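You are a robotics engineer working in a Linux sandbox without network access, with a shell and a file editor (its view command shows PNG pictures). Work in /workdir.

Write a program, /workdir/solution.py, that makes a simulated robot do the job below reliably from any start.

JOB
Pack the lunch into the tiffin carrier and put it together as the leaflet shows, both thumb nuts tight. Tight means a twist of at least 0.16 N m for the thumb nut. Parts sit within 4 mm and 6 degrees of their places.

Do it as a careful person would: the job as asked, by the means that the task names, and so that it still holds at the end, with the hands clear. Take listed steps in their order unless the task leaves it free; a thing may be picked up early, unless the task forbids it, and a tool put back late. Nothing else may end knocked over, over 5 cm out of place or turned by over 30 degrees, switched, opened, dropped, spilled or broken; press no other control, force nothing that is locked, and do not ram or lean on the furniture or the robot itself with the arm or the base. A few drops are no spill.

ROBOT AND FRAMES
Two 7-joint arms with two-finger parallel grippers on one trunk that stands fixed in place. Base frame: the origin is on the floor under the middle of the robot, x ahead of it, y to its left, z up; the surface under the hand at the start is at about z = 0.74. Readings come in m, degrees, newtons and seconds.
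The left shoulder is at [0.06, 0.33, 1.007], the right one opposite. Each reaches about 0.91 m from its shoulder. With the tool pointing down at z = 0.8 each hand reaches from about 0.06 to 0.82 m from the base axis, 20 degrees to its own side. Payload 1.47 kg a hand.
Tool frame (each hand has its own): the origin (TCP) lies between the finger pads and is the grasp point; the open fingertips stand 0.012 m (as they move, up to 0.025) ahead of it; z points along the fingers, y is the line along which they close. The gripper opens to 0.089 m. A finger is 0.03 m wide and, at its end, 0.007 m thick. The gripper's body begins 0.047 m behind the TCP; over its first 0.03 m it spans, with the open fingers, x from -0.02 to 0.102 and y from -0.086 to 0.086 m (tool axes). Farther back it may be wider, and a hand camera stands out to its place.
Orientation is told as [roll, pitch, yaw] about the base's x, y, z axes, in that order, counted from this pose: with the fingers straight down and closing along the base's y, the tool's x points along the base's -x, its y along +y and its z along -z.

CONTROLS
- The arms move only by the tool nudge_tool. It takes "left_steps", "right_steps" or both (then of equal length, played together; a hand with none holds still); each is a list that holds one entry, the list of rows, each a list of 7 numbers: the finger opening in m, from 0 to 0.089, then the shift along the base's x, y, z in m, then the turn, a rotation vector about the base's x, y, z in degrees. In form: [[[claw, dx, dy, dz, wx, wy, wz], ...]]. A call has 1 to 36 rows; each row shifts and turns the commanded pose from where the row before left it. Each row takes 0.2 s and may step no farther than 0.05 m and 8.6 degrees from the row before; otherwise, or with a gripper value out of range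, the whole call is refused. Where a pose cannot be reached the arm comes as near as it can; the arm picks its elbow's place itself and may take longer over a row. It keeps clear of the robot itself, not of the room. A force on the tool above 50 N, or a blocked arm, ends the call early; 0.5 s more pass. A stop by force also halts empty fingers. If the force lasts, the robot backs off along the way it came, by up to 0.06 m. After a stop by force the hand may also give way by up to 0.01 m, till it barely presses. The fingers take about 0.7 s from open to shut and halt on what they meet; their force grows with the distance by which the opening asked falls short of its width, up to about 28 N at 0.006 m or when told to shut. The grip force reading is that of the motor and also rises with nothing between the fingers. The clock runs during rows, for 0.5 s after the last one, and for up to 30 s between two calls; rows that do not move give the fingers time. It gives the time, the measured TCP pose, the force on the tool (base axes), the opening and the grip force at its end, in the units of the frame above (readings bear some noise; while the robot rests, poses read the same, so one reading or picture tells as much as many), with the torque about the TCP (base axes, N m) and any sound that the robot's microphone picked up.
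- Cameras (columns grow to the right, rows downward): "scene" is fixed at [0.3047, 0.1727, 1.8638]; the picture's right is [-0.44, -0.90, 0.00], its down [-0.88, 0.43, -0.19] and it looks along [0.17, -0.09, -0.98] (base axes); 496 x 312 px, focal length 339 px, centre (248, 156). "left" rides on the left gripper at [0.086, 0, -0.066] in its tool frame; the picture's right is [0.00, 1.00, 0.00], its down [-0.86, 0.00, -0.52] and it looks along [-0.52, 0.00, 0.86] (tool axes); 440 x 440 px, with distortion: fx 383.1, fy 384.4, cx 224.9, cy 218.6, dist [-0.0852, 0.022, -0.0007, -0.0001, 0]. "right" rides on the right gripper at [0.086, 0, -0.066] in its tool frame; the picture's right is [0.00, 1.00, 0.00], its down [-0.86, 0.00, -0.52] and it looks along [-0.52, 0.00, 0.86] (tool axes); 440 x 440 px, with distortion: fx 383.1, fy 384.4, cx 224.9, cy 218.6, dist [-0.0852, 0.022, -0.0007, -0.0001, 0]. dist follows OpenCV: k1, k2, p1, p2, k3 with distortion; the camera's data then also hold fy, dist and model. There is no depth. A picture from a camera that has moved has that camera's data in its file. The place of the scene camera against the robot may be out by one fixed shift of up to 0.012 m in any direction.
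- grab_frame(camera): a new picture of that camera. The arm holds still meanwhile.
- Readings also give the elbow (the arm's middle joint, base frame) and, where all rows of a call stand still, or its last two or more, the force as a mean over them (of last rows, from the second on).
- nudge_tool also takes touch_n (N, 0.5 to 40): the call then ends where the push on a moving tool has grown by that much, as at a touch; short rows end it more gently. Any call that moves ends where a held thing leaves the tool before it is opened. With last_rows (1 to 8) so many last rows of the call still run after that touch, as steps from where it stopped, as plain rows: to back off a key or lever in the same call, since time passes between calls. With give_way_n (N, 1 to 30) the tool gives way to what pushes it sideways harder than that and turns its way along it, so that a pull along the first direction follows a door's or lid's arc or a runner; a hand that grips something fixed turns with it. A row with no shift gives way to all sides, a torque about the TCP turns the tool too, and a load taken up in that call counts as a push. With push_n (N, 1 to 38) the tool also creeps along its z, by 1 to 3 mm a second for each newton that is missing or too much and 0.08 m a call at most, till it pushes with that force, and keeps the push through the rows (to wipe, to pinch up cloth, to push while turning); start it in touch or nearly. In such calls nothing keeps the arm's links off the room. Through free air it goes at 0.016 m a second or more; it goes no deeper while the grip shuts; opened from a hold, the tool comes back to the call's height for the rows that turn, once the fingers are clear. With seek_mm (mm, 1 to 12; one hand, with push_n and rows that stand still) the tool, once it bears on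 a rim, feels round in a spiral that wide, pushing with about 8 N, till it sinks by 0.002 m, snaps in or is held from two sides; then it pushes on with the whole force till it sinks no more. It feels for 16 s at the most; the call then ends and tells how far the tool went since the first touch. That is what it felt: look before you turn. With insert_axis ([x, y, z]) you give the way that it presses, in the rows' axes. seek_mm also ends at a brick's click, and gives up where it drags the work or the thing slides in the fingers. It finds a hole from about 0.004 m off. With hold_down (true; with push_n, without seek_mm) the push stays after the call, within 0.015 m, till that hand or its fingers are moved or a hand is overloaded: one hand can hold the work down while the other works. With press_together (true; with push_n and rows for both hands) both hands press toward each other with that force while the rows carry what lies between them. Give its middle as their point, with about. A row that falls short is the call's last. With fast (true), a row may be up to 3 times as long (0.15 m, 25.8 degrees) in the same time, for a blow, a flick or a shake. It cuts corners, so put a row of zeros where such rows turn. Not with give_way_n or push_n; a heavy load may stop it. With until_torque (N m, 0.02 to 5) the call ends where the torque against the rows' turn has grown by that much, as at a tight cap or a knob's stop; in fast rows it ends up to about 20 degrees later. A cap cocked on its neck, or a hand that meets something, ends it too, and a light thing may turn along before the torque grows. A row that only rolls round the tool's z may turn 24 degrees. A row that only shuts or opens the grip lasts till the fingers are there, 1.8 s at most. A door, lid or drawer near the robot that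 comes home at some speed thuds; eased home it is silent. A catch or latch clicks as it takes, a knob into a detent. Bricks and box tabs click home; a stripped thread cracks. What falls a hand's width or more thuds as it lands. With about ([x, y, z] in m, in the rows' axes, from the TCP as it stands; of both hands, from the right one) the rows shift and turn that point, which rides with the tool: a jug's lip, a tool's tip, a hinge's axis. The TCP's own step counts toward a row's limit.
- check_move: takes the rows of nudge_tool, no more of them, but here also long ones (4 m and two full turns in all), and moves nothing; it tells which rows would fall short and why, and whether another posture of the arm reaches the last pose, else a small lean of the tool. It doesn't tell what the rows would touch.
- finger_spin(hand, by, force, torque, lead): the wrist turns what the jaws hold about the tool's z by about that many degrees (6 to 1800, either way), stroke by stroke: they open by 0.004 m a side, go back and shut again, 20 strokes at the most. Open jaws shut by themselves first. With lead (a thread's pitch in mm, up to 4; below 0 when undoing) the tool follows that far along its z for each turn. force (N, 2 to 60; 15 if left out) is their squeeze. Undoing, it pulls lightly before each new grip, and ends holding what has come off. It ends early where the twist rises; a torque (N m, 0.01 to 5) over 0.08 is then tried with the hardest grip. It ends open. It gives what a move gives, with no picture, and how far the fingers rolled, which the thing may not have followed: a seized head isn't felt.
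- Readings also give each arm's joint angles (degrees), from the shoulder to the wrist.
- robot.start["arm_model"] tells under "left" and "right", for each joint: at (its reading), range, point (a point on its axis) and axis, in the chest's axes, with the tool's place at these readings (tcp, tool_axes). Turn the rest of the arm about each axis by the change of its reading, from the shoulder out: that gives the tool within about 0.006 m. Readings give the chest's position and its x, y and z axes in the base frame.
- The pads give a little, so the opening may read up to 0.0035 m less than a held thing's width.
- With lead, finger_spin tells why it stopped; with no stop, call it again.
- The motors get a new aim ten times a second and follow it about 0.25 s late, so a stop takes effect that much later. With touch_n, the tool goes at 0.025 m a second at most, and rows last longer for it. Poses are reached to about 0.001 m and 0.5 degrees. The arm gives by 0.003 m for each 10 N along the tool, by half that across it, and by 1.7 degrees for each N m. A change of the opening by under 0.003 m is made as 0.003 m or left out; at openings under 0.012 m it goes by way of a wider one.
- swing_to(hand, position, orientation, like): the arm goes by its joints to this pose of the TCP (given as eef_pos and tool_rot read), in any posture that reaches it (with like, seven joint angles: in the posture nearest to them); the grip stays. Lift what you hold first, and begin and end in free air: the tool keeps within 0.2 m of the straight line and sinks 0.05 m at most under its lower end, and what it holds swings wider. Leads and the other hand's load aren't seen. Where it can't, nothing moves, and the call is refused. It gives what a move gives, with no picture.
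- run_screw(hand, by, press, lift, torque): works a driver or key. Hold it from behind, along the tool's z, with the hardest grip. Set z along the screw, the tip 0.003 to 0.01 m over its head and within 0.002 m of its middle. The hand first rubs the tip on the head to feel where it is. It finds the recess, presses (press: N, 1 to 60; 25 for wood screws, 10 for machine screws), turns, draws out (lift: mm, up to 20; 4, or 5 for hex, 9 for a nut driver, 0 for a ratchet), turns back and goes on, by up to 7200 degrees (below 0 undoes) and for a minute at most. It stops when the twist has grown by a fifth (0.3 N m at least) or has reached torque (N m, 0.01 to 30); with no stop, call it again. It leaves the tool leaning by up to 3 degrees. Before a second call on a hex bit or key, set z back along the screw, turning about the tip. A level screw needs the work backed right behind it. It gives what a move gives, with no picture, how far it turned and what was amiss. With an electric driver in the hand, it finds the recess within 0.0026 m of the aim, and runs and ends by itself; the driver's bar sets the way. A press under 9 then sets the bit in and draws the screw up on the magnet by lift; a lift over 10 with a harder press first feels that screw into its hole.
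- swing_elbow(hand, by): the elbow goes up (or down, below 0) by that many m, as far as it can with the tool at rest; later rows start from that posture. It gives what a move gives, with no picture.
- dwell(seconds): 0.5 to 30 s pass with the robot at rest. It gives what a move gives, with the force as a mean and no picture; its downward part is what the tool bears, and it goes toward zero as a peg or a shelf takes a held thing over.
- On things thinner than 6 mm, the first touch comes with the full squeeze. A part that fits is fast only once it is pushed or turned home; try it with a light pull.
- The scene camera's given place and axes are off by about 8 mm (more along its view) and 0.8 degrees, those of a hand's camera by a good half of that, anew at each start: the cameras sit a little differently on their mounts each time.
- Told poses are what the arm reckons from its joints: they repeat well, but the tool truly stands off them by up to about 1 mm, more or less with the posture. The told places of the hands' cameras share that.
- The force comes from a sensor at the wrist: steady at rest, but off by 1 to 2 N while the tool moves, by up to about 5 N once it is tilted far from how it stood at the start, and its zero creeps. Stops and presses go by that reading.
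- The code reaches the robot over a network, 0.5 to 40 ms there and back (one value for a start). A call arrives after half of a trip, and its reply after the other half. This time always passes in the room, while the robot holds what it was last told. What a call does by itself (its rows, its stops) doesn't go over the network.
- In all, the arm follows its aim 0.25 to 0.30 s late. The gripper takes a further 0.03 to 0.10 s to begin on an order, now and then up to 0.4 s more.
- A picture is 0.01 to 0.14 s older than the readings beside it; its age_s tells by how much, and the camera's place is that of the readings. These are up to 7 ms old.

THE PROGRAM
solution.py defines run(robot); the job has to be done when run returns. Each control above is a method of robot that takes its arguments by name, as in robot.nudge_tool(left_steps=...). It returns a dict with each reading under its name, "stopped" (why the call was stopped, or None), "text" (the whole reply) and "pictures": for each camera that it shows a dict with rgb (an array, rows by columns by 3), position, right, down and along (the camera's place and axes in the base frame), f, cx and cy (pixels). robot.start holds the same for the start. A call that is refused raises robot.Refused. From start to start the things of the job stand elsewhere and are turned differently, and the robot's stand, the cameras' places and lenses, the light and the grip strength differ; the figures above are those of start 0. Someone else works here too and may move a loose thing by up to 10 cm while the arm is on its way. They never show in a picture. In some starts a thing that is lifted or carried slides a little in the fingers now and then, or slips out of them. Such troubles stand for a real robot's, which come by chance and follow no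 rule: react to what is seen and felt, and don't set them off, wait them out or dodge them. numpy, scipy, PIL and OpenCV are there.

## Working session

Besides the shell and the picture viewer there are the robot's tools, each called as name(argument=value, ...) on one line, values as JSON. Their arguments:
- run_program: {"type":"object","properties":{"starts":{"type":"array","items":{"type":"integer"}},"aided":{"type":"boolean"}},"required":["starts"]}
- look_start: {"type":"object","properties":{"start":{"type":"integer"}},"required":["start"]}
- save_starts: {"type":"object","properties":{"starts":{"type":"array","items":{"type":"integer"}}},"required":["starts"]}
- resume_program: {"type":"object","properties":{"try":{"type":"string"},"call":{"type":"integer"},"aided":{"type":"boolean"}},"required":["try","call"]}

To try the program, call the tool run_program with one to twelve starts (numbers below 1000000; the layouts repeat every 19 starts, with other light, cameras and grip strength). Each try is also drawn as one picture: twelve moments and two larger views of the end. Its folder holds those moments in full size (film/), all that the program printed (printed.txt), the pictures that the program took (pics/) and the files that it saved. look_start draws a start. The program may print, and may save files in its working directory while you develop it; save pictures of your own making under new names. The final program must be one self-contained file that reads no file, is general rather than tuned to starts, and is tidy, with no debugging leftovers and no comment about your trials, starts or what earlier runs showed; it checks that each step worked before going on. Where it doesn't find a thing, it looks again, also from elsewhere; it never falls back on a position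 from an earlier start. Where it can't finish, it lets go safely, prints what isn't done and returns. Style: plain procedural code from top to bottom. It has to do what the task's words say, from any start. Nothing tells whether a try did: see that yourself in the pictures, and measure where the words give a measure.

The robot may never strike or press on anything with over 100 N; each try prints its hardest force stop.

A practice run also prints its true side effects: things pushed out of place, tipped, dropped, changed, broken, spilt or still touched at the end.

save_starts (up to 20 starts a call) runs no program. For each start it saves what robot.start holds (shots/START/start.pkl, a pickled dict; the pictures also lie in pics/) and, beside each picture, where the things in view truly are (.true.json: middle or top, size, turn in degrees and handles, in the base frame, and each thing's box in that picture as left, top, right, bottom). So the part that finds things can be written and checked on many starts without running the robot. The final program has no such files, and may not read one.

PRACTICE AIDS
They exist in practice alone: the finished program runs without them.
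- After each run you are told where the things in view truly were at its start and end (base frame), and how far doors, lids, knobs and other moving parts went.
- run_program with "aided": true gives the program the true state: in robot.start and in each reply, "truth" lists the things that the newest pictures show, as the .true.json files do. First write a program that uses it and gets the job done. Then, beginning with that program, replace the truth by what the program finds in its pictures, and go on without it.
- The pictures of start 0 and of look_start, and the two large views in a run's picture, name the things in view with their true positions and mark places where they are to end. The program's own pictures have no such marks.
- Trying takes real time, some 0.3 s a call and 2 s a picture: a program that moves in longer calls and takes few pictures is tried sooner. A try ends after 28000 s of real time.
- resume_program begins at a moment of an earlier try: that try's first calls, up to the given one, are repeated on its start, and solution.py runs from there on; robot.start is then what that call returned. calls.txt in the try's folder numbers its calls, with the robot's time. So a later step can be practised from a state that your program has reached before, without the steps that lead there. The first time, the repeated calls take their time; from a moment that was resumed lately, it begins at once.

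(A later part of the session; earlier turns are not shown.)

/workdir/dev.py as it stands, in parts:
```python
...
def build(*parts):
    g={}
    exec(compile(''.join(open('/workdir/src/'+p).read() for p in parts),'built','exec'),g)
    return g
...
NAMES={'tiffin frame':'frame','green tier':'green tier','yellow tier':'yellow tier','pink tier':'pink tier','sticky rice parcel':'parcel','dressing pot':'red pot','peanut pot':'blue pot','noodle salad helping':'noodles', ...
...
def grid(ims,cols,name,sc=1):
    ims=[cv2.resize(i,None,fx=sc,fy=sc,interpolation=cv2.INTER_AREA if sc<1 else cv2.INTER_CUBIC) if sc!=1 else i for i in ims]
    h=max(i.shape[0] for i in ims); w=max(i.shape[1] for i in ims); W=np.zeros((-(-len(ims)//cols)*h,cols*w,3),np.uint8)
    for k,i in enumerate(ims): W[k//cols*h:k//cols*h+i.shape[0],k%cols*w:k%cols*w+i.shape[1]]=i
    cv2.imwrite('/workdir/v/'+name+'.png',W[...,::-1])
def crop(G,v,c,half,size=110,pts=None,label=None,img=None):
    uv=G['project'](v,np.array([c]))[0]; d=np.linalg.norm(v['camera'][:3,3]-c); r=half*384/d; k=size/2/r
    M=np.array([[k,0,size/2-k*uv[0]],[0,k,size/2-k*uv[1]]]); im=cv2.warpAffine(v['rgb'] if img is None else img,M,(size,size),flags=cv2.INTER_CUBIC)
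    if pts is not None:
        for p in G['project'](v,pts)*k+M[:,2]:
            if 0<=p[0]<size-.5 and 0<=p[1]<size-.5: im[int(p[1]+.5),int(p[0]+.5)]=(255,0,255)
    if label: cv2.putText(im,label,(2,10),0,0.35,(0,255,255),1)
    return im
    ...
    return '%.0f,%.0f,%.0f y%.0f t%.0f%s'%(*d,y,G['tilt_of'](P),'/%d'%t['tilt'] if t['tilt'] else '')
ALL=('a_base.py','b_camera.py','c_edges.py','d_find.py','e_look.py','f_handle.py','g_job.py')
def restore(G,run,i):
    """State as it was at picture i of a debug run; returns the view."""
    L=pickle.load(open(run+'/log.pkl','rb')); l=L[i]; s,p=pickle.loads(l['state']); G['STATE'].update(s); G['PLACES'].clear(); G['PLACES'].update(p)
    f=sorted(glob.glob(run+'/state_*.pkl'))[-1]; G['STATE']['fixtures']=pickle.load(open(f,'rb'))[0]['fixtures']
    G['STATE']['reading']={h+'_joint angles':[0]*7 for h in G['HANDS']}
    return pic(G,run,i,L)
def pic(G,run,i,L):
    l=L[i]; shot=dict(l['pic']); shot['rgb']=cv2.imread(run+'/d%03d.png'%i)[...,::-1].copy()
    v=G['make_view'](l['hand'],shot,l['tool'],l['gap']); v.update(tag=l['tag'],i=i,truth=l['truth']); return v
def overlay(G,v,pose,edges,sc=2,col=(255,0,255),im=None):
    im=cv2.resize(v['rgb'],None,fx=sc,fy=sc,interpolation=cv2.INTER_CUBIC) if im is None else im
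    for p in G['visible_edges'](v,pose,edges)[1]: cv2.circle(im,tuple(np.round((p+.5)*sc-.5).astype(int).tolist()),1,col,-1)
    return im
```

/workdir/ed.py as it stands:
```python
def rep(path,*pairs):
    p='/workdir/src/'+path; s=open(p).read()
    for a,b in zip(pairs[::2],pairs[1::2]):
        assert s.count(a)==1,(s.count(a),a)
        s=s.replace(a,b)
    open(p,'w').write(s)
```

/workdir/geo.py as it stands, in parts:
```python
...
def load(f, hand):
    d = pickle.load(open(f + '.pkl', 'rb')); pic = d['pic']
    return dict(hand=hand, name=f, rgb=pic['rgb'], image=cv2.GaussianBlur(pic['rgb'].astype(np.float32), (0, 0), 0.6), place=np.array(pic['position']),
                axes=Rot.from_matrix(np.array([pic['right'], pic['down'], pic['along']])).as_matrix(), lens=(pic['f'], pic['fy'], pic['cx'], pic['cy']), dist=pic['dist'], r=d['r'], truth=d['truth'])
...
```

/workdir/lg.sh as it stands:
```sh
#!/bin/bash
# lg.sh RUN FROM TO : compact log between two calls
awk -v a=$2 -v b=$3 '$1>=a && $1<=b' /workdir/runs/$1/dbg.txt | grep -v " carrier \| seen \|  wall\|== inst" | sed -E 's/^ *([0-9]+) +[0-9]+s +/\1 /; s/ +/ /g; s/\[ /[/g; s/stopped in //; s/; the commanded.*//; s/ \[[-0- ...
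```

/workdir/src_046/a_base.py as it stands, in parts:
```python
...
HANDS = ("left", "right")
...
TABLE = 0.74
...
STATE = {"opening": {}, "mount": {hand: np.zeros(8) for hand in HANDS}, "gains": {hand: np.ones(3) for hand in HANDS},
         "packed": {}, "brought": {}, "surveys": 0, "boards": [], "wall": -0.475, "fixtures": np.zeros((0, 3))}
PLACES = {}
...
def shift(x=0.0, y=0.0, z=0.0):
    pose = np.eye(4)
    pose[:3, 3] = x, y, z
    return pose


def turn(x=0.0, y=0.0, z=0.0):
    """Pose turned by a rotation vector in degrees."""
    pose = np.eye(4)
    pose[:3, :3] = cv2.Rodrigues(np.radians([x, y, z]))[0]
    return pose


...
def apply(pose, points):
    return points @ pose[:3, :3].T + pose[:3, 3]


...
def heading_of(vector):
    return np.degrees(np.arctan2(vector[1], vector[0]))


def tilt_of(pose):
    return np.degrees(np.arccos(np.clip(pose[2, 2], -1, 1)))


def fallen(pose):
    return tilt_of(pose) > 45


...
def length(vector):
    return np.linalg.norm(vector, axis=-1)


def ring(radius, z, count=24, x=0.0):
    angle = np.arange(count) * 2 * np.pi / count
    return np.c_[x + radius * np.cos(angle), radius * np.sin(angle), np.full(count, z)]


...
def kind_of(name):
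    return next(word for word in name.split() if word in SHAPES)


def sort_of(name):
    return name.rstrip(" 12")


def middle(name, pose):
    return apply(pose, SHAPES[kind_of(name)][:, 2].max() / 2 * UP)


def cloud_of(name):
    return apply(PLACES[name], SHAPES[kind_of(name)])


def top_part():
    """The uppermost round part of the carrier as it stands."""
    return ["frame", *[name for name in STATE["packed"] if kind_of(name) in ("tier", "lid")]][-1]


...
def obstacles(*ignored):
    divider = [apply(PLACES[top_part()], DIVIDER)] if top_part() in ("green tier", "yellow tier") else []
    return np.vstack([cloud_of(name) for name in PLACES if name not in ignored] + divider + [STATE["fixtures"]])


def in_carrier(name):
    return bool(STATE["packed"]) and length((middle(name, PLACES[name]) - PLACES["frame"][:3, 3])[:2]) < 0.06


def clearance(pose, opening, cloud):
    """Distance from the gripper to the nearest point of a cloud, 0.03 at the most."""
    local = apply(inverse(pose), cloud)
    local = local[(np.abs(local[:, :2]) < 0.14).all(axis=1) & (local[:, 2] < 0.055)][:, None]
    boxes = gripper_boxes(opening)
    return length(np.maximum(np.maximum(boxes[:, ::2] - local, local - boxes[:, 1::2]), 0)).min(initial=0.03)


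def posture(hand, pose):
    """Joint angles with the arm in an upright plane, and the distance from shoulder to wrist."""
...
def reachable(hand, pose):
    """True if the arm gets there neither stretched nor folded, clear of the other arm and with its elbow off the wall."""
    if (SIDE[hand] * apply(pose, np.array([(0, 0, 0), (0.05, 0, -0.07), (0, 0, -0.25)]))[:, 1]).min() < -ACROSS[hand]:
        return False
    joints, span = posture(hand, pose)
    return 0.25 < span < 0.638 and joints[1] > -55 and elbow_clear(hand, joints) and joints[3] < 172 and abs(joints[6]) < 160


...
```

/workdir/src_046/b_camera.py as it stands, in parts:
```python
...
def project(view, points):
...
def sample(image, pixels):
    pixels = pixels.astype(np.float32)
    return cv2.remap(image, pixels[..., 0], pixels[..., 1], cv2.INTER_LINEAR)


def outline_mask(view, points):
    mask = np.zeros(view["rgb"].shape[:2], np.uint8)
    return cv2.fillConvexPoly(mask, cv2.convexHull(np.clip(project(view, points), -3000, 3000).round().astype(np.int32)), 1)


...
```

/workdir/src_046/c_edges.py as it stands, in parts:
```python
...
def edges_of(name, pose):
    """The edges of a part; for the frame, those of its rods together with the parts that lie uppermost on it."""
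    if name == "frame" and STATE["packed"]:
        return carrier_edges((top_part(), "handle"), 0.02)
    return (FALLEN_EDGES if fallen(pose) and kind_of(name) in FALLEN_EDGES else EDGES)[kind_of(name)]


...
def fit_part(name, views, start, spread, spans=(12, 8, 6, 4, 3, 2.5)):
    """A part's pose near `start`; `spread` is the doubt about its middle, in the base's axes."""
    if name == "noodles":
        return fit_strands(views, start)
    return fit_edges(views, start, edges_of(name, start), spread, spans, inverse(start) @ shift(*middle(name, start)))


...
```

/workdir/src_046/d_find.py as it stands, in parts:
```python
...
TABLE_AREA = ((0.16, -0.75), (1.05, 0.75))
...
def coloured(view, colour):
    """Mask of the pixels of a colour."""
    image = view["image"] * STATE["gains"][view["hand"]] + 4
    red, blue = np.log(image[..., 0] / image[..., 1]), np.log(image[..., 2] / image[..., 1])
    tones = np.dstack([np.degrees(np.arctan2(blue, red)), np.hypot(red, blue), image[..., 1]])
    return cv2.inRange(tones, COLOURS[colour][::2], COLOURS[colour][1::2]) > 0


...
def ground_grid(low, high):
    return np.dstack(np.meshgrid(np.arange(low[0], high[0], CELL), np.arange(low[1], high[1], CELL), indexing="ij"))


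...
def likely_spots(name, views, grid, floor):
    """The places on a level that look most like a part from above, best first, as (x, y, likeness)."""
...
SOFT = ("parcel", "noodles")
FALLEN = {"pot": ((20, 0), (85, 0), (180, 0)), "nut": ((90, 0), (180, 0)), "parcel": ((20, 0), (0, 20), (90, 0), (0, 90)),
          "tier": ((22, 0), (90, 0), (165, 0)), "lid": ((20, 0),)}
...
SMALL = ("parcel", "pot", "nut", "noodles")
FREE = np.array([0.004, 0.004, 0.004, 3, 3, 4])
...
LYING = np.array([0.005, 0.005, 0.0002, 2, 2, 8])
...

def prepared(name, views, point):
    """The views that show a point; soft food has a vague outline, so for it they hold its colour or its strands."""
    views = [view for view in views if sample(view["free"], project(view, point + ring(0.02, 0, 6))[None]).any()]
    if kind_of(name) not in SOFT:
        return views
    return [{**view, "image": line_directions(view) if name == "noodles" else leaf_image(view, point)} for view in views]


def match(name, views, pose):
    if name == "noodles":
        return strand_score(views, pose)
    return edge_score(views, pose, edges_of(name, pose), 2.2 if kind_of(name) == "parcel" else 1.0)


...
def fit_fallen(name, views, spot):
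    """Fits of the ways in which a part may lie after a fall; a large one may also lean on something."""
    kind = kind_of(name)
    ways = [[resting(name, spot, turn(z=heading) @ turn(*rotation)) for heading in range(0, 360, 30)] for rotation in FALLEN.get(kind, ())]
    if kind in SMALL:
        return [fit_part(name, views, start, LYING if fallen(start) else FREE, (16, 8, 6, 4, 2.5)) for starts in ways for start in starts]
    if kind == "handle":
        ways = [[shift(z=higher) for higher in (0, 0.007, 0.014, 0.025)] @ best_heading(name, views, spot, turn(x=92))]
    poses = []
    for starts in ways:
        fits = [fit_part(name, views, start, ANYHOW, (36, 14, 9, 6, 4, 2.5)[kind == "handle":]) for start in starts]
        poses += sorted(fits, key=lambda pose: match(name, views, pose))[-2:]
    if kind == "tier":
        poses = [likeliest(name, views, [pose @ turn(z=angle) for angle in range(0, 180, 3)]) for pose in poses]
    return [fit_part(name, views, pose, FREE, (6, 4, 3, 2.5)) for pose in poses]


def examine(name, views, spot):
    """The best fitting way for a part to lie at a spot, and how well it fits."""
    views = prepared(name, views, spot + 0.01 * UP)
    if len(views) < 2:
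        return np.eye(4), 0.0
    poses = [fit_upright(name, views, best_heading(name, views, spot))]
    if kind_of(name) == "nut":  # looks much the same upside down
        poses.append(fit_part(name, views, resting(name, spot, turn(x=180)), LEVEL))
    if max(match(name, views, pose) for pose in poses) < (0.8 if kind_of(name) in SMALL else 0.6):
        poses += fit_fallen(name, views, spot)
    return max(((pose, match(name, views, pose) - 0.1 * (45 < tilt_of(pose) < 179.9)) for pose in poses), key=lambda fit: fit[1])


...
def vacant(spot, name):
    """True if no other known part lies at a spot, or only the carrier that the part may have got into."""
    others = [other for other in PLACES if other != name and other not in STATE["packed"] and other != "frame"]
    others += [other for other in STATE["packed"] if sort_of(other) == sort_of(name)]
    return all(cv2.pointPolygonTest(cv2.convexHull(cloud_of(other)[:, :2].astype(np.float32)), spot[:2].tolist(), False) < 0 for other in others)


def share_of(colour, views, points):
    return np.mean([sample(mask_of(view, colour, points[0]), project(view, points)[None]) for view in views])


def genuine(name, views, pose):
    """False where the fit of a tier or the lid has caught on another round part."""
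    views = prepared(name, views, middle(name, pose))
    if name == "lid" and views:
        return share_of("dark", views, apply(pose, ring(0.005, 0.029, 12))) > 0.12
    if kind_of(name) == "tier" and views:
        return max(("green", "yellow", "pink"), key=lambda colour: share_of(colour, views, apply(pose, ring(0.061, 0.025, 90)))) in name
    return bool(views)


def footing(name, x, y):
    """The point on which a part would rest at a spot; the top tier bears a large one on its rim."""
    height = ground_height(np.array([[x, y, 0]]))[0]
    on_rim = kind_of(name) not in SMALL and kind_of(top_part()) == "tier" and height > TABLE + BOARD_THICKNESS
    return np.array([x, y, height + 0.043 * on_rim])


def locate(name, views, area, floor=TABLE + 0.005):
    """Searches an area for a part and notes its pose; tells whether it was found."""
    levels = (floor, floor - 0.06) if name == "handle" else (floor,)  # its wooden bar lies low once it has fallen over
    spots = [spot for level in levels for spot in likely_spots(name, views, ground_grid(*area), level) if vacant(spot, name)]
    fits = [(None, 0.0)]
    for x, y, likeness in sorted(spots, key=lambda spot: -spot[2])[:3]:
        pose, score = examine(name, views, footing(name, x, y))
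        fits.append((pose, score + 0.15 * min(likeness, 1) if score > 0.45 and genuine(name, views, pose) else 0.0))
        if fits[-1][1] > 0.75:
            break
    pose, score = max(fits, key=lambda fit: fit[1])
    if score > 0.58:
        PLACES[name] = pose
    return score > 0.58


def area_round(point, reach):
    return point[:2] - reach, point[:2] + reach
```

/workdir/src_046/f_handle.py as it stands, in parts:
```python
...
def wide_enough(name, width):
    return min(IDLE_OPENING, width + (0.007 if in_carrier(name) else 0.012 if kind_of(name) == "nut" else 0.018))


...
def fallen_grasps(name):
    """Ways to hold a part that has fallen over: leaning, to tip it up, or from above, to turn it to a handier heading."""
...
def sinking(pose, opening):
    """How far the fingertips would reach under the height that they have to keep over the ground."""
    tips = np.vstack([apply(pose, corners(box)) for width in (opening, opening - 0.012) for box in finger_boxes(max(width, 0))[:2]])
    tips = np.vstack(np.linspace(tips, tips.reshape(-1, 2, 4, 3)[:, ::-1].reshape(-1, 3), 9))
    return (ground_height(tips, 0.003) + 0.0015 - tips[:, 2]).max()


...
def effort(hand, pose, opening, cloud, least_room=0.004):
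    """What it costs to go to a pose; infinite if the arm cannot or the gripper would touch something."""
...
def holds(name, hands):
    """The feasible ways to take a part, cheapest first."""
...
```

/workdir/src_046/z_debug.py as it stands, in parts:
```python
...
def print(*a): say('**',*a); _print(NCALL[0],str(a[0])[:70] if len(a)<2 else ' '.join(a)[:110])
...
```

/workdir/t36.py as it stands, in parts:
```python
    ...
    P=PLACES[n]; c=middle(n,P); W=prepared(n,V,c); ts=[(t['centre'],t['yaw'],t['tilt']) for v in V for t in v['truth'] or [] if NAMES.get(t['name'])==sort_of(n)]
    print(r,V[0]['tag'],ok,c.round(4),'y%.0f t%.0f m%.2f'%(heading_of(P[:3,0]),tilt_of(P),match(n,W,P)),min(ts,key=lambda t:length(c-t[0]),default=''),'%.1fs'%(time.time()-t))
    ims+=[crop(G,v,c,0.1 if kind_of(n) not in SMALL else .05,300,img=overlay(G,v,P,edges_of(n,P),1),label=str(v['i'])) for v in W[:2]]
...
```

View /workdir/v/a.png

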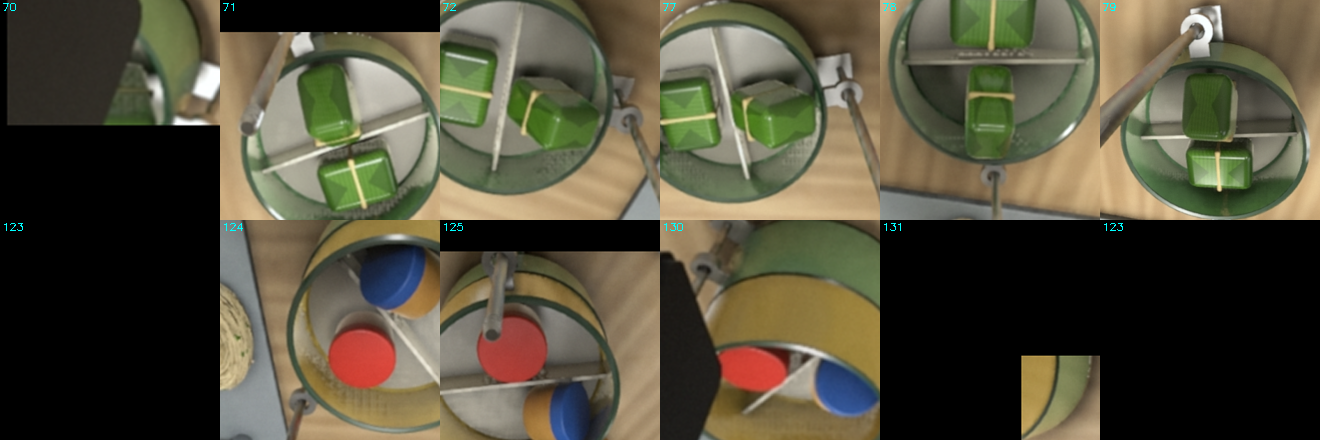

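```bash
cd /workdir && for r in runs/0{16,17,23,29,32,47}_*; do [ -f $r/dbg.txt ] && grep -B1 "slipped\|not held as" $r/dbg.txt | grep -v "^--" | awk -v r=${r:5} '{ if ($0 ~ /Setback/) {printf "%s %s %s %s | +%d calls after: %s\n", r, $1, $6, $7, $1-pc, p} else {pc=$1; p=$3" "$4" "$5" "$6" "$7" "$8} }'; done; ls -d runs/0{16,17,23,29,32,47}_* | wc -l; ./lg.sh 047_start67 1085 1600 | grep -v "near\|confirm" | cut -c1-125; ./lg.sh 047_start57 855 880
```

```text
017_start4 550 yellow tier | +0 calls after: stop nudge_tool stopped in row 4
017_start6 701 noodles is | +3 calls after: stop nudge_tool stopped in row 2
017_start6 781 noodles is | +20 calls after: look right noodles at [ 0.622
017_start6 858 noodles is | +17 calls after: look right noodles at [ 0.631
017_start6 938 noodles is | +17 calls after: look right noodles at [ 0.631
023_start11 334 parcel 2 | +0 calls after: DROP parcel 2 60 0 
023_start11 414 parcel 2 | +17 calls after: look right parcel 2 at [
023_start11 847 pink tier | +0 calls after: DROP pink tier 0 0 
023_start11 995 noodles is | +2 calls after: stop nudge_tool stopped in row 3
023_start11 1072 noodles is | +17 calls after: look right noodles at [ 0.601
023_start11 1149 noodles is | +14 calls after: look right noodles at [ 0.602
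023_start11 1227 noodles is | +18 calls after: look right noodles at [ 0.602
023_start11 1304 noodles is | +17 calls after: look right noodles at [ 0.602
023_start12 430 noodles is | +0 calls after: DROP noodles 0 0  
023_start12 720 parcel 2 | +0 calls after: DROP parcel 2 0 60 
023_start12 1838 nut 1 | +0 calls after: DROP nut 1 60 0 
023_start12 2056 nut 2 | +0 calls after: DROP nut 2 60 0 
023_start15 389 parcel 2 | +0 calls after: DROP parcel 2 60 0 
023_start15 722 blue pot | +0 calls after: DROP blue pot 0 60 
023_start2 273 parcel 1 | +0 calls after: DROP parcel 1 60 0 
023_start2 353 parcel 1 | +17 calls after: look right parcel 1 at [
023_start2 465 parcel 1 | +17 calls after: look right parcel 1 at [
023_start4 196 nut 2 | +2 calls after: stop nudge_tool stopped in row 3
023_start4 341 nut 2 | +0 calls after: DROP nut 2 60 0 
023_start4 580 parcel 1 | +0 calls after: DROP parcel 1 60 0 
023_start6 437 parcel 1 | +17 calls after: look right parcel 1 at [
023_start6 517 parcel 1 | +17 calls after: look right parcel 1 at [
023_start6 597 parcel 1 | +17 calls after: look right parcel 1 at [
023_start6 699 parcel 1 | +17 calls after: look right parcel 1 at [
029_start8 1806 nut 2 | +1 calls after: take right nut 2 move True
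029_start8 1938 nut 2 | +6 calls after: near nut 2 True 356 m0.68
032_start44 630 pink tier | +1 calls after: take left pink tier fit True
032_start54 930 lid slipped | +13 calls after: near lid True 176 m1.00 d0.3
032_start56 255 green tier | +13 calls after: near green tier True 46 m0.72
047_start57 875 lid is | +0 calls after: gap 0.0 20.6 asked 0.0 
047_start59 855 lid slipped | +12 calls after: near lid True 170 m1.00 d0.2
047_start59 1098 handle slipped | +12 calls after: near handle True 224 m0.79 d0.4
047_start62 832 parcel 2 | +12 calls after: near parcel 2 True 142 m0.79
047_start66 582 red pot | +5 calls after: held 109 moved [-0. 0. 0.]
047_start66 1415 nut 2 | +12 calls after: near nut 2 True 265 m0.96
047_start66 1612 nut 2 | +12 calls after: near nut 2 True 304 m0.92
047_start67 1184 handle slipped | +1 calls after: take right handle tip True c0.20
047_start67 1273 handle slipped | +12 calls after: near handle True 248 m0.66 d0.4
047_start67 1481 handle slipped | +12 calls after: near handle True 287 m0.91 d0.4
047_start69 729 blue pot | +2 calls after: take right blue pot move True
047_start69 1325 nut 1 | +8 calls after: near nut 1 True 250 m0.95
047_start69 1600 nut 2 | +1 calls after: take left nut 2 turn True
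047_start69 1840 nut 2 | +12 calls after: near nut 2 True 341 m0.76
047_start69 1926 nut 2 | +1 calls after: held 362 moved [ 0. -0.
44
1088 take right handle fit True c0.08 at [0.665 -0.13 0.788] err [-0.2 -0.4 0. ] y-0.0 t0/0 gap 0.0156 27.7
1092 DROP handle 0.7
1092 ** Setback: dropped handle.
1161 look right handle at [0.485 -0.084 0.759] err [-0.2 -0.1 0.5] y0.1 t92/92
1183 take right handle tip True c0.20 at [0.485 -0.084 0.759] err [-0.3 -0.3 0.3] y0.1 t91/92 gap 0.0748 28.3
1184 ** Setback: the handle slipped out of the fingers.
1253 look right handle at [0.598 -0.207 0.759] err [-1.4 0.1 0.5] y0.0 t92/92
1273 ** Setback: the handle slipped out of the fingers.
1345 look right handle at [0.595 -0.204 0.76 ] err [-0.5 -0.1 0.6] y-0.4 t92/92
1367 take right handle turn True c1.03 at [0.594 -0.204 0.76 ] err [-0.5 0. 0.6] y-0.4 t92/92 gap 0.0752 28.3
1371 held 272 moved [0. 0. 0.] [-0. 0. 0.] m0.05 [0.2 -0.2 1. ] y0.5 t92/92
1381 lower 29.0 left 4.9 z 0.7711
1388 put handle [0.616 -0.171 0.76 ]
1403 look right handle at [0.578 -0.164 0.759] err [-0.5 -0.4 0.1] y0.0 t91/92
1425 take right handle tip True c0.08 at [0.579 -0.164 0.759] err [-0.4 -0.3 0.3] y0.0 t91/92 gap 0.0748 28.0
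1429 held 280 moved [-0. 0. -0.] [0. -0. 0.] m0.02 [1.1 -0.7 3.3] y-0.1 t0/1
1439 lower 29.0 left 6.9 z 0.8154
1446 put handle [0.544 -0.158 0.75 ]
1461 look right handle at [0.543 -0.158 0.788] err [-0.2 -0.2 0. ] y0.4 t0/0
1481 ** Setback: the handle slipped out of the fingers.
1544 look right handle at [0.574 -0.187 0.759] err [-0.3 0.2 0.4] y0.6 t92/92
1562 take right handle tip True c0.29 at [0.574 -0.187 0.759] err [-0.4 0.1 0.3] y0.6 t92/92 gap 0.0748 27.5
1566 held 308 moved [0. 0. 0.] [-0. -0. 0.] m0.51 [0.9 -0.2 -0.7] y-0.4 t0/1
1570 lower 29.0 left 3.8 z 0.8126
1577 put handle [0.544 -0.158 0.75 ]
1592 look right handle at [0.544 -0.158 0.788] err [-0.3 0.3 0. ] y0.1 t0/0
857 look left lid at [0.563 0.035 0.898] err [8.8 337.2 134.3] y0.0 t1/0
864 near lid True 171 m0.99 d0.7
875 gap 0.0 20.6 asked 0.0
875 ** Setback: the lid is not held as it should be.
```

```bash
cd /workdir && ./lg.sh 047_start61 1540 3100 | grep -v "near\|lower" | cut -c1-125 | awk '/stroke/{printf "%s ", $4; next} {print}' | head -60
```

```text
1540 take left nut 2 fit True c0.00 at [0.665 0.297 0.757] err [-0.3 -0. 0. ] y0.0 t0/0 gap 0.0239 25.5
1543 DROP nut 2 1.0
1543 ** Setback: dropped nut 2.
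1615 confirm nut 2 m0.92 fit [-1.6 -1.1 5.7] -0 t1 seat [1.8 0.8 -6. ] y0.0 t0/0
1615 == tighten('nut 1',)
0.05 1669 stop finger_spin the twist at the wrist rose to the torque asked for
1669 spin 0.06 1.0 2 [0.5792, 0.0128, 0.9515]
0.17 0.13 0.13 0.15 0.17 0.19 1863 == tighten('nut 2',)
0.02 1926 spin 0.06 1070.0 7 [0.6344, 0.1622, 0.954]
1927 stop finger_spin the twist at the wrist rose to the torque asked for
1927 spin 0.06 446.0 5 [0.6342, 0.1628, 0.9535]
0.04 1966 stop finger_spin the twist at the wrist rose to the torque asked for
1966 spin 0.06 1.0 2 [0.634, 0.1627, 0.9537]
0.05 1997 stop finger_spin the twist at the wrist rose to the torque asked for
1997 spin 0.06 0.0 2 [0.634, 0.1627, 0.9536]
0.06 0.05 2058 stop finger_spin the twist at the wrist rose to the torque asked for
2058 spin 0.06 1.0 2 [0.6339, 0.1631, 0.9538]
0.07 0.07 0.09 2156 ** Setback: the nut 2 does not come tight on its seat.
0.11 0.11 0.13 0.13 0.15 0.14 0.18 2440 == tighten('nut 1',)
0.14 0.19 2523 == tighten('nut 2',)
0.17 0.13 0.16 0.14 0.13 0.13 0.14 0.12 2786 ** Setback: the nut 2 does not come tight on its seat.
0.13 0.14 0.13 0.15 0.15 0.13 0.19 3087 == end 9858 s real, 132 s cpu
```

```bash
cd /workdir && for r in runs/047_start{57,59,61,66,67,69} runs/032_start5{0,1,3,4,5,6}; do echo -n "${r:5}: "; grep "stroke\|== tighten" $r/dbg.txt | sed -E 's/.*== tighten.*nut (.).*/|n\1/; s/.*stroke (.)[a-z]* 0?([-.0-9]*) (.*)/\2\3/; s/, /,/g; s/,-?[0-9]*\.0\]/]/' | tr '\n' ' '; echo; done
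```

```text
047_start57: |n1 .10[253,92] .25[230,92] |n2 .25[230,71] |n1 .22[229,70] |n2 .24[228,70] 
047_start59: |n1 .13[358,151] .24[337,151] |n2 .28[337,122] |n1 .28[336,122] |n2 .24[337,122] 
047_start61: |n1 .05[123,322] .17[69,322] .13[55,321] .13[46,321] .15[38,321] .17[31,321] .19[25,321] |n2 .02[26,271] .04[26,92] .05[26,39] .06[26,347] .05[26,300] .07[26,249] .07[26,201] .09[27,154] .11[27,120] .11[27,70] .13[28,40] .13[29,5] .15[29,352] .14[30,345] .18[30,343] |n1 .14[30,358] .19[30,9] |n2 .17[31,351] .13[32,345] .16[32,344] .14[32,344] .13[33,343] .13[33,343] .14[33,343] .12[33,343] .13[34,343] .14[34,343] .13[34,342] .15[35,341] .15[35,340] .13[35,342] .19[35,342] 
047_start66: |n1 .08[110] .26[86] |n2 .25[87,210] |n1 .19[86,210] |n2 .22[86,208] 
047_start67: |n1 .14[36,170] .24[21,170] |n2 .24[21,152] |n1 .29[21,153] |n2 .24[21,149] 
047_start69: |n1 .10[118,28] .26[117,358] |n2 .22[95,358] |n1 .24[95,357] |n2 .23[95,357] 
032_start50: |n1 .09[81,40] .19[81,12] |n2 .26[81,12] |n1 .25[80,4] |n2 .21[79,3] 
032_start51: |n1 .05[101,63] .26[54,63] |n2 .30[55,56] |n1 .25[54,56] |n2 .32[54,55] 
032_start53: |n1 .07[154,306] .15[154,273] .23[155,269] |n2 .25[142,269] |n1 .25[142,266] |n2 .21[138,266] 
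032_start54: |n1 .05[10,309] .24[329,309] |n2 .24[329,295] |n1 .23[328,295] |n2 .23[328,293] 
032_start55: |n1 .05[92,217] .22[92,176] |n2 .26[72,176] |n1 .23[72,175] |n2 .24[71,175] 
032_start56: |n1 .11[338,130] .24[338,110] |n2 .24[327,111] |n1 .25[327,109] |n2 .22[317,110] 
```

```bash
cd /workdir && for r in 047_start61 047_start66 032_start50 032_start55 032_start56; do echo $r; awk '/== tighten/{f=1} f&&/ carrier /' runs/$r/dbg.txt | cut -c1-70; done; python - <<'EOF'
import pickle
L=pickle.load(open('runs/047_start61/log.pkl','rb'))
print([(l['call'],[t['yaw'] for t in l['truth'] if 'handle' in t['name']][0]) for l in L if l['call']>1615 and l['tag']=='' ])
EOF
```

```text
047_start61
1624 2240s carrier left 291 [0.5445 0.0808 0.74  ] 117.47 m0.45/0.51  
1881 2539s carrier left 304 [0.6057 0.091  0.74  ] 67.74 m0.43/0.45  [
2212 3052s carrier left 328 [0.606  0.0915 0.74  ] 67.83 m0.58/0.81  [
2449 3322s carrier left 338 [0.6054 0.0905 0.74  ] 66.67 m0.55/0.80  [
2532 3421s carrier left 343 [0.607 0.09  0.74 ] 63.94 m0.58/0.81  [0. 
2842 3786s carrier left 367 [0.6071 0.0903 0.74  ] 62.82 m0.51/0.66  [
3082 4063s ** The carrier is packed and both nuts are tight.
047_start66
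1735 2396s carrier right 332 [0.525  0.0167 0.74  ] 94.74 m0.74/0.90  
1822 2491s carrier left 337 [0.5245 0.0169 0.74  ] 94.65 m0.57/0.76  [
1878 2555s carrier right 341 [0.5244 0.0168 0.74  ] 94.48 m0.67/0.88  
1936 2620s carrier left 345 [0.5243 0.017  0.74  ] 94.33 m0.60/0.78  [
1984 2675s ** The carrier is packed and both nuts are tight.
032_start50
1100 1706s carrier left 183 [ 0.533 -0.046  0.75 ] 76.16 m0.71/0.88  [
1190 1810s carrier right 188 [ 0.5326 -0.0476  0.75  ] 76.31 m0.70/0.8
1229 1853s carrier left 192 [ 0.5318 -0.0467  0.75  ] 76.39 m0.74/0.88
1267 1903s carrier right 196 [ 0.5326 -0.0482  0.75  ] 75.81 m0.77/0.8
1309 1953s ** The carrier is packed and both nuts are tight.
032_start55
1076 1601s carrier left 180 [0.5109 0.1136 0.74  ] -56.03 m0.60/0.72  
1162 1703s carrier left 185 [0.5106 0.1138 0.74  ] -56.81 m0.61/0.78  
1207 1753s carrier left 189 [0.5106 0.1136 0.74  ] -57.01 m0.64/0.81  
1246 1793s carrier left 193 [0.5107 0.114  0.74  ] -57.24 m0.67/0.85  
1276 1824s ** The carrier is packed and both nuts are tight.
032_start56
1887 2644s carrier left 413 [ 0.5453 -0.0456  0.75  ] 73.58 m0.51/0.60
1971 2741s carrier right 418 [ 0.5445 -0.0455  0.75  ] 72.65 m0.68/0.8
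2014 2788s carrier left 422 [ 0.5453 -0.0446  0.75  ] 72.83 m0.49/0.58
2059 2839s carrier right 426 [ 0.5441 -0.0449  0.75  ] 72.24 m0.71/0.8
2103 2890s ** The carrier is packed and both nuts are tight.
[]
```

```bash
cd /workdir && ./lg.sh 047_start57 787 857 | cut -c1-110; cat > t44.py <<'EOF'
from dev import *
G=build(*ALL); globals().update({k:v for k,v in G.items() if k not in('grid',)}); run='/workdir/runs/047_start57'; n='lid'
L=pickle.load(open(run+'/log.pkl','rb')); I=[i for i,l in enumerate(L) if 787<=l['call']<=835 and l['tag']=='survey']; restore(G,run,I[-1]); V=[pic(G,run,i,L) for i in I]
print(middle(n,PLACES[n]),[t for v in V for t in v['truth'] if 'lid' in t['name'] or 'nood' in t['name']][:2])
for k in list(PLACES):
    if k not in STATE['packed'] and k!='frame': del PLACES[k]
sp=likely_spots(n,V,ground_grid(*TABLE_AREA),TABLE+.005); print(sp[:5].round(3))
for x,y,l in sp[:3]:
    p,s=examine(n,V,footing(n,x,y)); W=prepared(n,V,middle(n,p)); print(middle(n,p).round(3),round(s,2),share_of('dark',W,apply(p,ring(.005,.029,12))))
run='/workdir/runs/047_start62'; L=pickle.load(open(run+'/log.pkl','rb')); i=[i for i,l in enumerate(L) if l['call']>=469][0]; restore(G,run,i); n='parcel 2'
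for part,pose,width,use,cost in fallen_grasps(n):
    o=wide_enough(n,width); print(use,round(width,4),round(sinking(pose,o),4),reachable('right',pose),round(clearance(pose,o,obstacles(n)),4),effort('right',pose,o,obstacles(n)),posture('right',pose)[0].round())
EOF
python t44.py | cut -c1-330
```

```text
787 DROP noodles 1.0
787 ** Setback: dropped noodles.
832 survey lid [7. 337. 138.] 5 0
841 confirm noodles m0.99 fit [0.8 -1. 0. ] -2 t0 seat [-0.9 -1.4 0. ] y2.0 t0/0
857 look left lid at [0.563 0.035 0.898] err [8.8 337.2 134.3] y0.0 t1/0
[ 0.55392618 -0.30218329  0.7645    ] [{'name': 'noodle salad helping', 'centre': [0.563, 0.036, 0.863], 'size': [0.088, 0.053, 0.03], 'yaw': 100.0, 'tilt': 0, 'foot_top_z': [0.848, 0.878]}, {'name': 'tiffin lid', 'centre': [0.554, -0.302, 0.764], 'size': [0.125, 0.125, 0.029], 'yaw': 87.0, 'tilt': 0, 'foot_top_z': [0.75, 0.779]
[[ 0.554 -0.302  0.938]
 [ 0.68   0.684  0.331]
 [ 0.678  0.64   0.305]
 [ 0.798  0.556  0.291]
 [ 0.85  -0.05   0.286]]
[ 0.554 -0.302  0.764] 0.99 0.051618416
[0.    0.    0.014] 0.0 0.2558335
[0.    0.    0.014] 0.0 0.2558335
tip 0.0389 -0.0087 False 0.0242 inf [   9.   42.    0.   90.    0.   90. -163.]
turn 0.0389 -0.0171 True 0.03 0.16280257743046453 [  19.   11.    0.  137.    0.   33. -147.]
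turn 0.0389 -0.0135 True 0.03 0.18413627446946934 [  14.   19.    0.  123.    0.   52. -152.]
turn 0.0389 -0.0135 True 0.03 0.1730683276408841 [  25.    7.    0.  148.    0.   13. -142.]
turn 0.0389 -0.0171 True 0.03 0.037197422569535545 [ 19.  11.   0. 137.   0.  33.  33.]
turn 0.0389 -0.0135 True 0.03 0.057989957771418486 [ 25.   7.   0. 148.   0.  13.  38.]
turn 0.0389 -0.0135 True 0.03 0.046922010942833194 [ 14.  19.   0. 123.   0.  52.  28.]
```

```bash
cd /workdir && python - <<'EOF'
from dev import *
G=build(*ALL); globals().update({k:v for k,v in G.items() if k not in('grid',)})
ims=[]; run='/workdir/runs/047_start62'; L=pickle.load(open(run+'/log.pkl','rb'))
I=[i for i,l in enumerate(L) if 400<=l['call']<=650 and l['tag']=='look parcel 2']
for i in I:
    restore(G,run,i+2); P=PLACES['parcel 2']; v=pic(G,run,i,L); c=middle('parcel 2',P); ims.append(crop(G,v,c,.04,220,pts=apply(P,np.linspace((0,0,.03),(0,0,.05),60)),label=str(i)))
grid(ims,5,'a')
EOF
```

```text
(no output)
```

View /workdir/v/a.png

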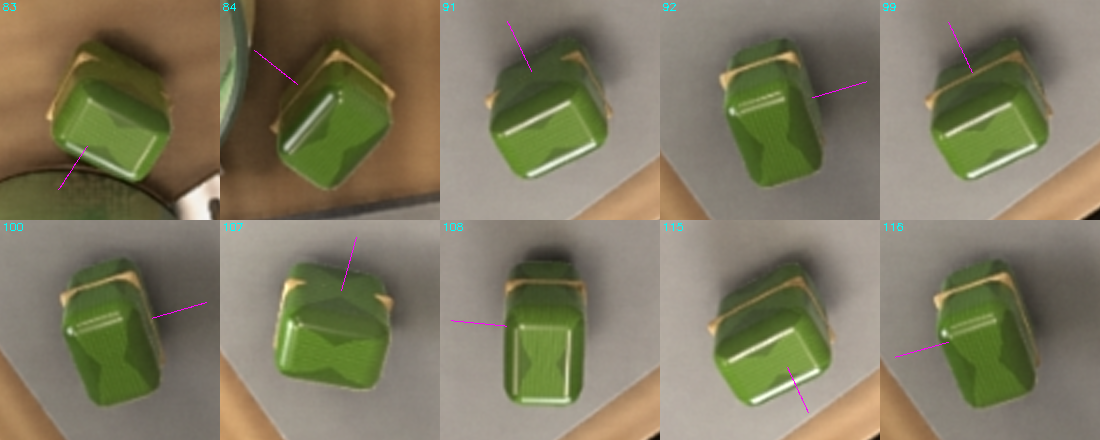

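```bash
cd /workdir && cat > t45.py <<'EOF'
"""margins of the band and knob tests"""
from dev import *
G=build(*ALL); globals().update({k:v for k,v in G.items() if k not in('grid',)})
def ridge(v,P):
    pts=np.array([(x,y,.0295) for y in np.linspace(-.007,.007,29) for x in np.linspace(-.009,.009,7)])
    c=sample(v['rgb'].astype(np.float32),project(v,apply(P,pts)).reshape(29,7,2)).mean(axis=1); r=c[:,0]/c[:,1]
    d=v['camera'][:3,3]-P[:3,3]
    return r.max()-np.median(r), d@P[:3,2]/length(d)
def knob(V,P):
    o=[]
    for v in V:
        a,b=(sample(v['image'],project(v,apply(P,q))[None])[0].sum(axis=1) for q in(ring(.005,.029,12),ring(.03,.014,24)))
        if sample(v['free'],project(v,apply(P,ring(.03,.02,8)))[None]).all(): o.append((np.median(a)/np.median(b)))
    return np.median(o) if o else np.nan
R={}
for run in sorted(glob.glob('runs/017_*')+glob.glob('runs/029_*')+glob.glob('runs/032_*')+glob.glob('runs/047_*')):
    L=pickle.load(open(run+'/log.pkl','rb')); STATE.update(pickle.loads(L[-1]['state'])[0])
    for i,l in enumerate(L):
        tag=l['tag'].split(' ')[0]
        if tag not in('survey','look','carrier') or i%3 and not l['tag'].startswith('look l') and not l['tag'].startswith('look par'): continue
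        v=pic(G,run,i,L); packed=pickle.loads(l['state'])[0]['packed']
        for t in l['truth']:
            n=NAMES.get(t['name'])
            if not n or t['tilt']>2: continue
            P=shift(*t['centre'])@shift(z=-t['size'][2]/2)@turn(z=t['yaw'])
            if not sample(v['free'],project(v,apply(P,ring(.02,.02,8)))[None]).all(): continue
            if n=='parcel' and 'yellow tier' not in packed and (tag=='survey' or length(project(v,P[None,:3,3])-220)<130): R.setdefault('band '+tag,[]).append((ridge(v,P)[0],run[-10:],i)); R.setdefault('noband '+tag,[]).append((ridge(v,P@shift(y=.011))[0],run[-10:],i))
            if n=='lid' and 'handle' not in packed: R.setdefault('lid '+tag,[]).append((knob([v],P),run[-10:],i))
            if ('tier' in n and 'lid' not in packed and (n not in packed or n==[k for k in packed if 'tier' in k][-1])) or n=='frame' and not packed: R.setdefault('no lid '+n,[]).append((knob([v],P@shift(z=.042 if 'tier' in n else 0)),run[-10:],i))
for k,r in sorted(R.items()): print(k,len(r),np.nanpercentile([x[0] for x in r],[0,1,5,50,95,99,100]).round(2))
EOF
python t45.py
```

```text
band carrier 136 [0.04 0.07 0.15 0.28 0.38 0.39 0.41]
band look 202 [0.01 0.1  0.14 0.3  0.38 0.39 0.41]
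band survey 112 [0.04 0.04 0.06 0.21 0.34 0.36 0.36]
lid carrier 213 [0.29 0.31 0.32 0.38 0.44 0.66 0.84]
lid look 207 [0.29 0.3  0.32 0.37 0.59 0.68 1.04]
lid survey 118 [0.32 0.33 0.34 0.42 0.85 0.95 0.97]
no lid frame 140 [0.7  0.75 0.82 1.   1.07 1.1  1.2 ]
no lid green tier 431 [0.62 0.7  0.83 1.16 1.58 1.76 1.82]
no lid pink tier 324 [0.62 0.88 0.95 1.1  1.57 1.81 2.19]
no lid yellow tier 501 [0.67 0.7  0.82 1.08 1.4  1.54 1.66]
noband carrier 136 [0.   0.   0.01 0.02 0.11 0.29 0.36]
noband look 202 [0.   0.   0.01 0.02 0.09 0.21 0.26]
noband survey 112 [0.   0.   0.01 0.03 0.07 0.18 0.46]
```

```bash
cd /workdir && python - <<'EOF'
from ed import rep
rep('d_find.py','''def examine(name, views, spot):''','''def band_evidence(views, pose):
    """Above zero if the views that face a parcel's top show the band that runs across it; its underside has none."""
    points = apply(pose, np.array([(x, y, 0.0295) for y in np.linspace(-0.007, 0.007, 29) for x in np.linspace(-0.009, 0.009, 7)]))
    evidence = 0.0
    for view in views:
        red, green, _ = sample(view["rgb"], project(view, points).reshape(29, 7, 2)).mean(axis=1).T + 1
        toward = view["camera"][:3, 3] - pose[:3, 3]
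        evidence += max(0.0, toward @ pose[:3, 2] / length(toward) - 0.15) * ((red / green).max() - np.median(red / green) - 0.07)
    return evidence


def banded_side_up(views, pose):
    """A parcel's outline is the same either way up; its band tells which way it lies."""
    return max((pose, pose @ shift(z=0.0297) @ turn(y=180)), key=lambda option: band_evidence(views, option))


def examine(name, views, spot):''',
'''    return max(((pose, match(name, views, pose) - 0.1 * (45 < tilt_of(pose) < 179.9)) for pose in poses), key=lambda fit: fit[1])
''','''    pose, score = max(((pose, match(name, views, pose) - 0.1 * (45 < tilt_of(pose) < 179.9)) for pose in poses), key=lambda fit: fit[1])
    return banded_side_up(views, pose) if kind_of(name) == "parcel" else pose, score
''',
'''def genuine(name, views, pose):
    """False where the fit of a tier or the lid has caught on another round part."""
    views = prepared(name, views, middle(name, pose))
    if name == "lid" and views:
        return share_of("dark", views, apply(pose, ring(0.005, 0.029, 12))) > 0.12
''','''def brightness(view, points):
    return np.median(sample(view["image"], project(view, points)[None]).sum(axis=2))


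def genuine(name, views, pose):
    """False where the fit of a tier or the lid has caught on another round part, or where a parcel lies upside down."""
    views = prepared(name, views, middle(name, pose))
    if name == "lid":
        knob, face = apply(pose, ring(0.005, 0.029)), apply(pose, ring(0.03, 0.014))
        return any(sample(view["free"], project(view, knob)[None]).all() and brightness(view, knob) < 0.58 * brightness(view, face) for view in views)
    if kind_of(name) == "parcel":
        return banded_side_up(views, pose) is pose
''',
'''if score > 0.45 and genuine(name, views, pose) else 0.0))''','''if score > 0.45 and genuine(name, views, pose) and vacant(middle(name, pose), name) else 0.0))''')
EOF
cat > t46.py <<'EOF'
"""t46.py RUN name i,j,k : fits in the carrier"""
from dev import *
G=build(*ALL); globals().update({k:v for k,v in G.items() if k not in('grid',)}); ims=[]
for r,n,I in zip(*[iter(sys.argv[1:])]*3):
    run='/workdir/runs/'+r; L=pickle.load(open(run+'/log.pkl','rb')); a,b=map(int,I.split('-')); restore(G,run,b); V=[pic(G,run,i,L) for i in range(a,b+1)]; t0=time.time()
    c=PLACES['frame'][:3,3]; fl=footing(n,*c[:2])[2]; print([s.round(3).tolist() for s in likely_spots(n,V,ground_grid(*area_round(c,.09)),fl)[:3]])
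    ok=locate(n,V,area_round(c,.09),fl); P=PLACES[n]; c=middle(n,P); W=prepared(n,V,c); ts=[(t['centre'],t['yaw'],t['tilt']) for v in V for t in v['truth'] or [] if NAMES.get(t['name'])==sort_of(n)]
    print(r,I,ok,c.round(3),'y%.0f t%.0f m%.2f'%(heading_of(P[:3,0]),tilt_of(P),match(n,W,P) if W else 0),min(ts,key=lambda t:length(c-t[0]),default=''),'%.1fs'%(time.time()-t0))
    ims+=[crop(G,v,c,.05,220,img=overlay(G,v,P,edges_of(n,P),1),label=str(v['i'])) for v in W[:3]]
    if ok: t0=time.time(); H=holds(n,HANDS); print('  holds',len(H),[(h['use'],h['hand'],round(h['width'],3),round(h['cost'],2)) for h in H[:3]],'%.1fs'%(time.time()-t0))
grid(ims,6,'a')
EOF
python t46.py 047_start60 "parcel 2" 71-73  047_start60 "parcel 2" 77-78 047_start60 "parcel 2" 58-70 047_start65 "blue pot" 124-126 | sed 's/np.float64//g'
```

```text
[[0.414, 0.076, 0.499], [0.412, 0.15, 0.326]]
047_start60 71-73 False [0.414 0.089 0.78 ] y152 t24 m0.29 ([0.417, 0.091, 0.787], -86.0, 93) 0.2s
[[0.413, 0.078, 0.492], [0.409, 0.148, 0.426]]
047_start60 77-78 False [0.414 0.089 0.78 ] y152 t24 m0.42 ([0.417, 0.091, 0.787], -86.0, 93) 1.1s
[[0.407, 0.08, 0.465], [0.411, 0.146, 0.433]]
047_start60 58-70 True [0.414 0.089 0.781] y-28 t156 m0.54 ([0.417, 0.091, 0.787], -86.0, 93) 2.8s
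  holds 0 [] 0.6s
[[0.427, 0.144, 0.576]]
047_start65 124-126 False [ 0.313 -0.032  0.756] y-60 t0 m0.02 ([0.432, 0.15, 0.823], -23.0, 62) 1.2s
```

```bash
cd /workdir && python - <<'EOF'
from ed import rep
rep('d_find.py','''def prepared(name, views, point):
    """The views that show a point; soft food has a vague outline, so for it they hold its colour or its strands."""
    views = [view for view in views if sample(view["free"], project(view, point + ring(0.02, 0, 6))[None]).any()]
''','''def inside_view(view):
    """A view without what the top tier's near wall hides."""
    tier = cloud_of(top_part())[:256]
    return {**view, "free": view["free"] & (outline_mask(view, tier) <= outline_mask(view, tier[-64:]))}


def prepared(name, views, point):
    """The views that show a point; soft food has a vague outline, so for it they hold its colour or its strands."""
    if kind_of(name) in SMALL and kind_of(top_part()) == "tier" and over_carrier(point):
        views = [inside_view(view) for view in views]
    views = [view for view in views if sample(view["free"], project(view, point + ring(0.02, 0, 6))[None]).any()]
''','''    if kind in SMALL:
        return [fit_part(name, views, start, LYING if fallen(start) else FREE, (16, 8, 6, 4, 2.5)) for starts in ways for start in starts]
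''','''    if kind == "nut":
        return [fit_part(name, views, start, LYING, (16, 8, 6, 4, 2.5)) for starts in ways for start in starts]
''','''(36, 14, 9, 6, 4, 2.5)[kind == "handle":])''','''(24 if kind in SMALL else 36, 14, 9, 6, 4, 2.5)[kind == "handle":])''',
'''"pot": ((20, 0), (85, 0), (180, 0))''','''"pot": ((20, 0), (50, 0), (85, 0), (120, 0), (155, 0), (180, 0))''',
'''"parcel": ((20, 0), (0, 20), (90, 0), (0, 90))''','''"parcel": ((20, 0), (0, 20), (55, 0), (0, 55), (90, 0), (0, 90))''')
rep('a_base.py','''def in_carrier(name):
    return bool(STATE["packed"]) and length((middle(name, PLACES[name]) - PLACES["frame"][:3, 3])[:2]) < 0.06
''','''def over_carrier(point):
    return bool(STATE["packed"]) and length(point[:2] - PLACES["frame"][:2, 3]) < 0.06


def in_carrier(name):
    return over_carrier(middle(name, PLACES[name]))
''')
EOF
python t46.py 047_start60 "parcel 2" 71-73  047_start60 "parcel 2" 77-78 047_start60 "parcel 2" 58-70 047_start65 "blue pot" 124-126 | sed 's/np.float64//g'
```

```text
[[0.414, 0.076, 0.499], [0.412, 0.15, 0.326]]
047_start60 71-73 False [0.414 0.089 0.78 ] y152 t24 m0.29 ([0.417, 0.091, 0.787], -86.0, 93) 0.2s
[[0.413, 0.078, 0.492], [0.409, 0.148, 0.426]]
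047_start60 77-78 True [0.416 0.089 0.784] y-134 t105 m0.51 ([0.417, 0.091, 0.787], -86.0, 93) 2.3s
  holds 0 [] 0.7s
[[0.407, 0.08, 0.465], [0.411, 0.146, 0.433]]
047_start60 58-70 True [0.415 0.088 0.784] y156 t41 m0.62 ([0.417, 0.091, 0.787], -86.0, 93) 5.1s
  holds 4 [('move', 'right', 0.052, (2.2)), ('move', 'right', 0.052, (2.22)), ('move', 'right', 0.052, (2.25))] 1.0s
[[0.427, 0.144, 0.576]]
047_start65 124-126 False [ 0.313 -0.032  0.756] y-60 t0 m0.02 ([0.432, 0.15, 0.823], -23.0, 62) 3.8s
```

View /workdir/v/a.png

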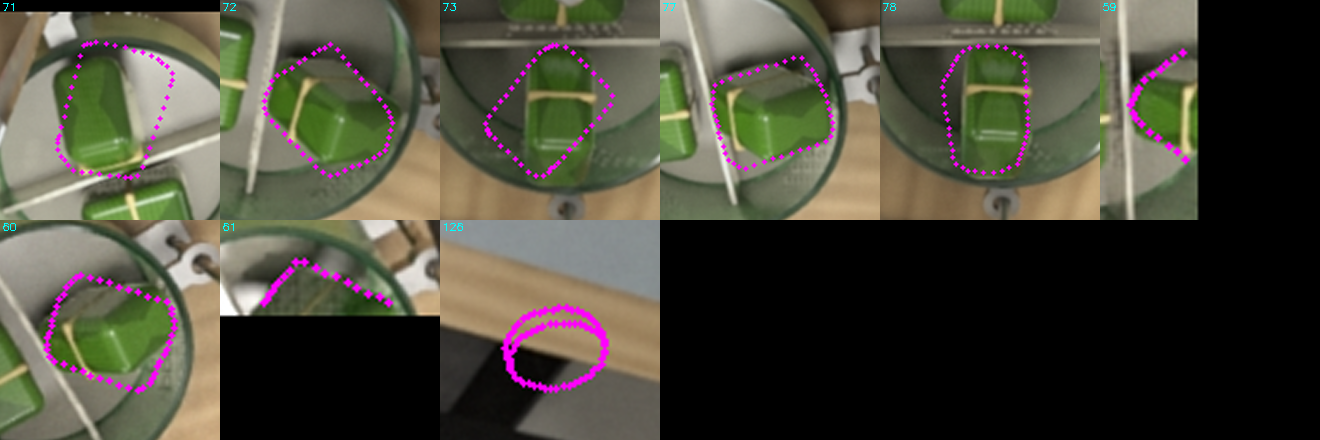

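```bash
cd /workdir && python - <<'EOF'
from dev import *
G=build(*ALL); globals().update({k:v for k,v in G.items() if k not in('grid',)})
ims=[];m=[]
for r,c,I,col in (('047_start60',[.417,.091,.787],(71,72,73,77),'leaf'),('047_start65',[.432,.15,.823],(124,125,126),'blue')):
    run='/workdir/runs/'+r
    for i in I:
        v=restore(G,run,i); ims.append(crop(G,v,np.array(c),.05,180,label=str(i))); w=inside_view(v)
        m.append(crop(G,v,np.array(c),.05,180,img=(np.dstack([coloured(v,col),coloured(v,col),w['free']*.5])*255).astype(np.uint8)))
grid(ims+m,7,'a')
EOF
```

```text
(no output)
```

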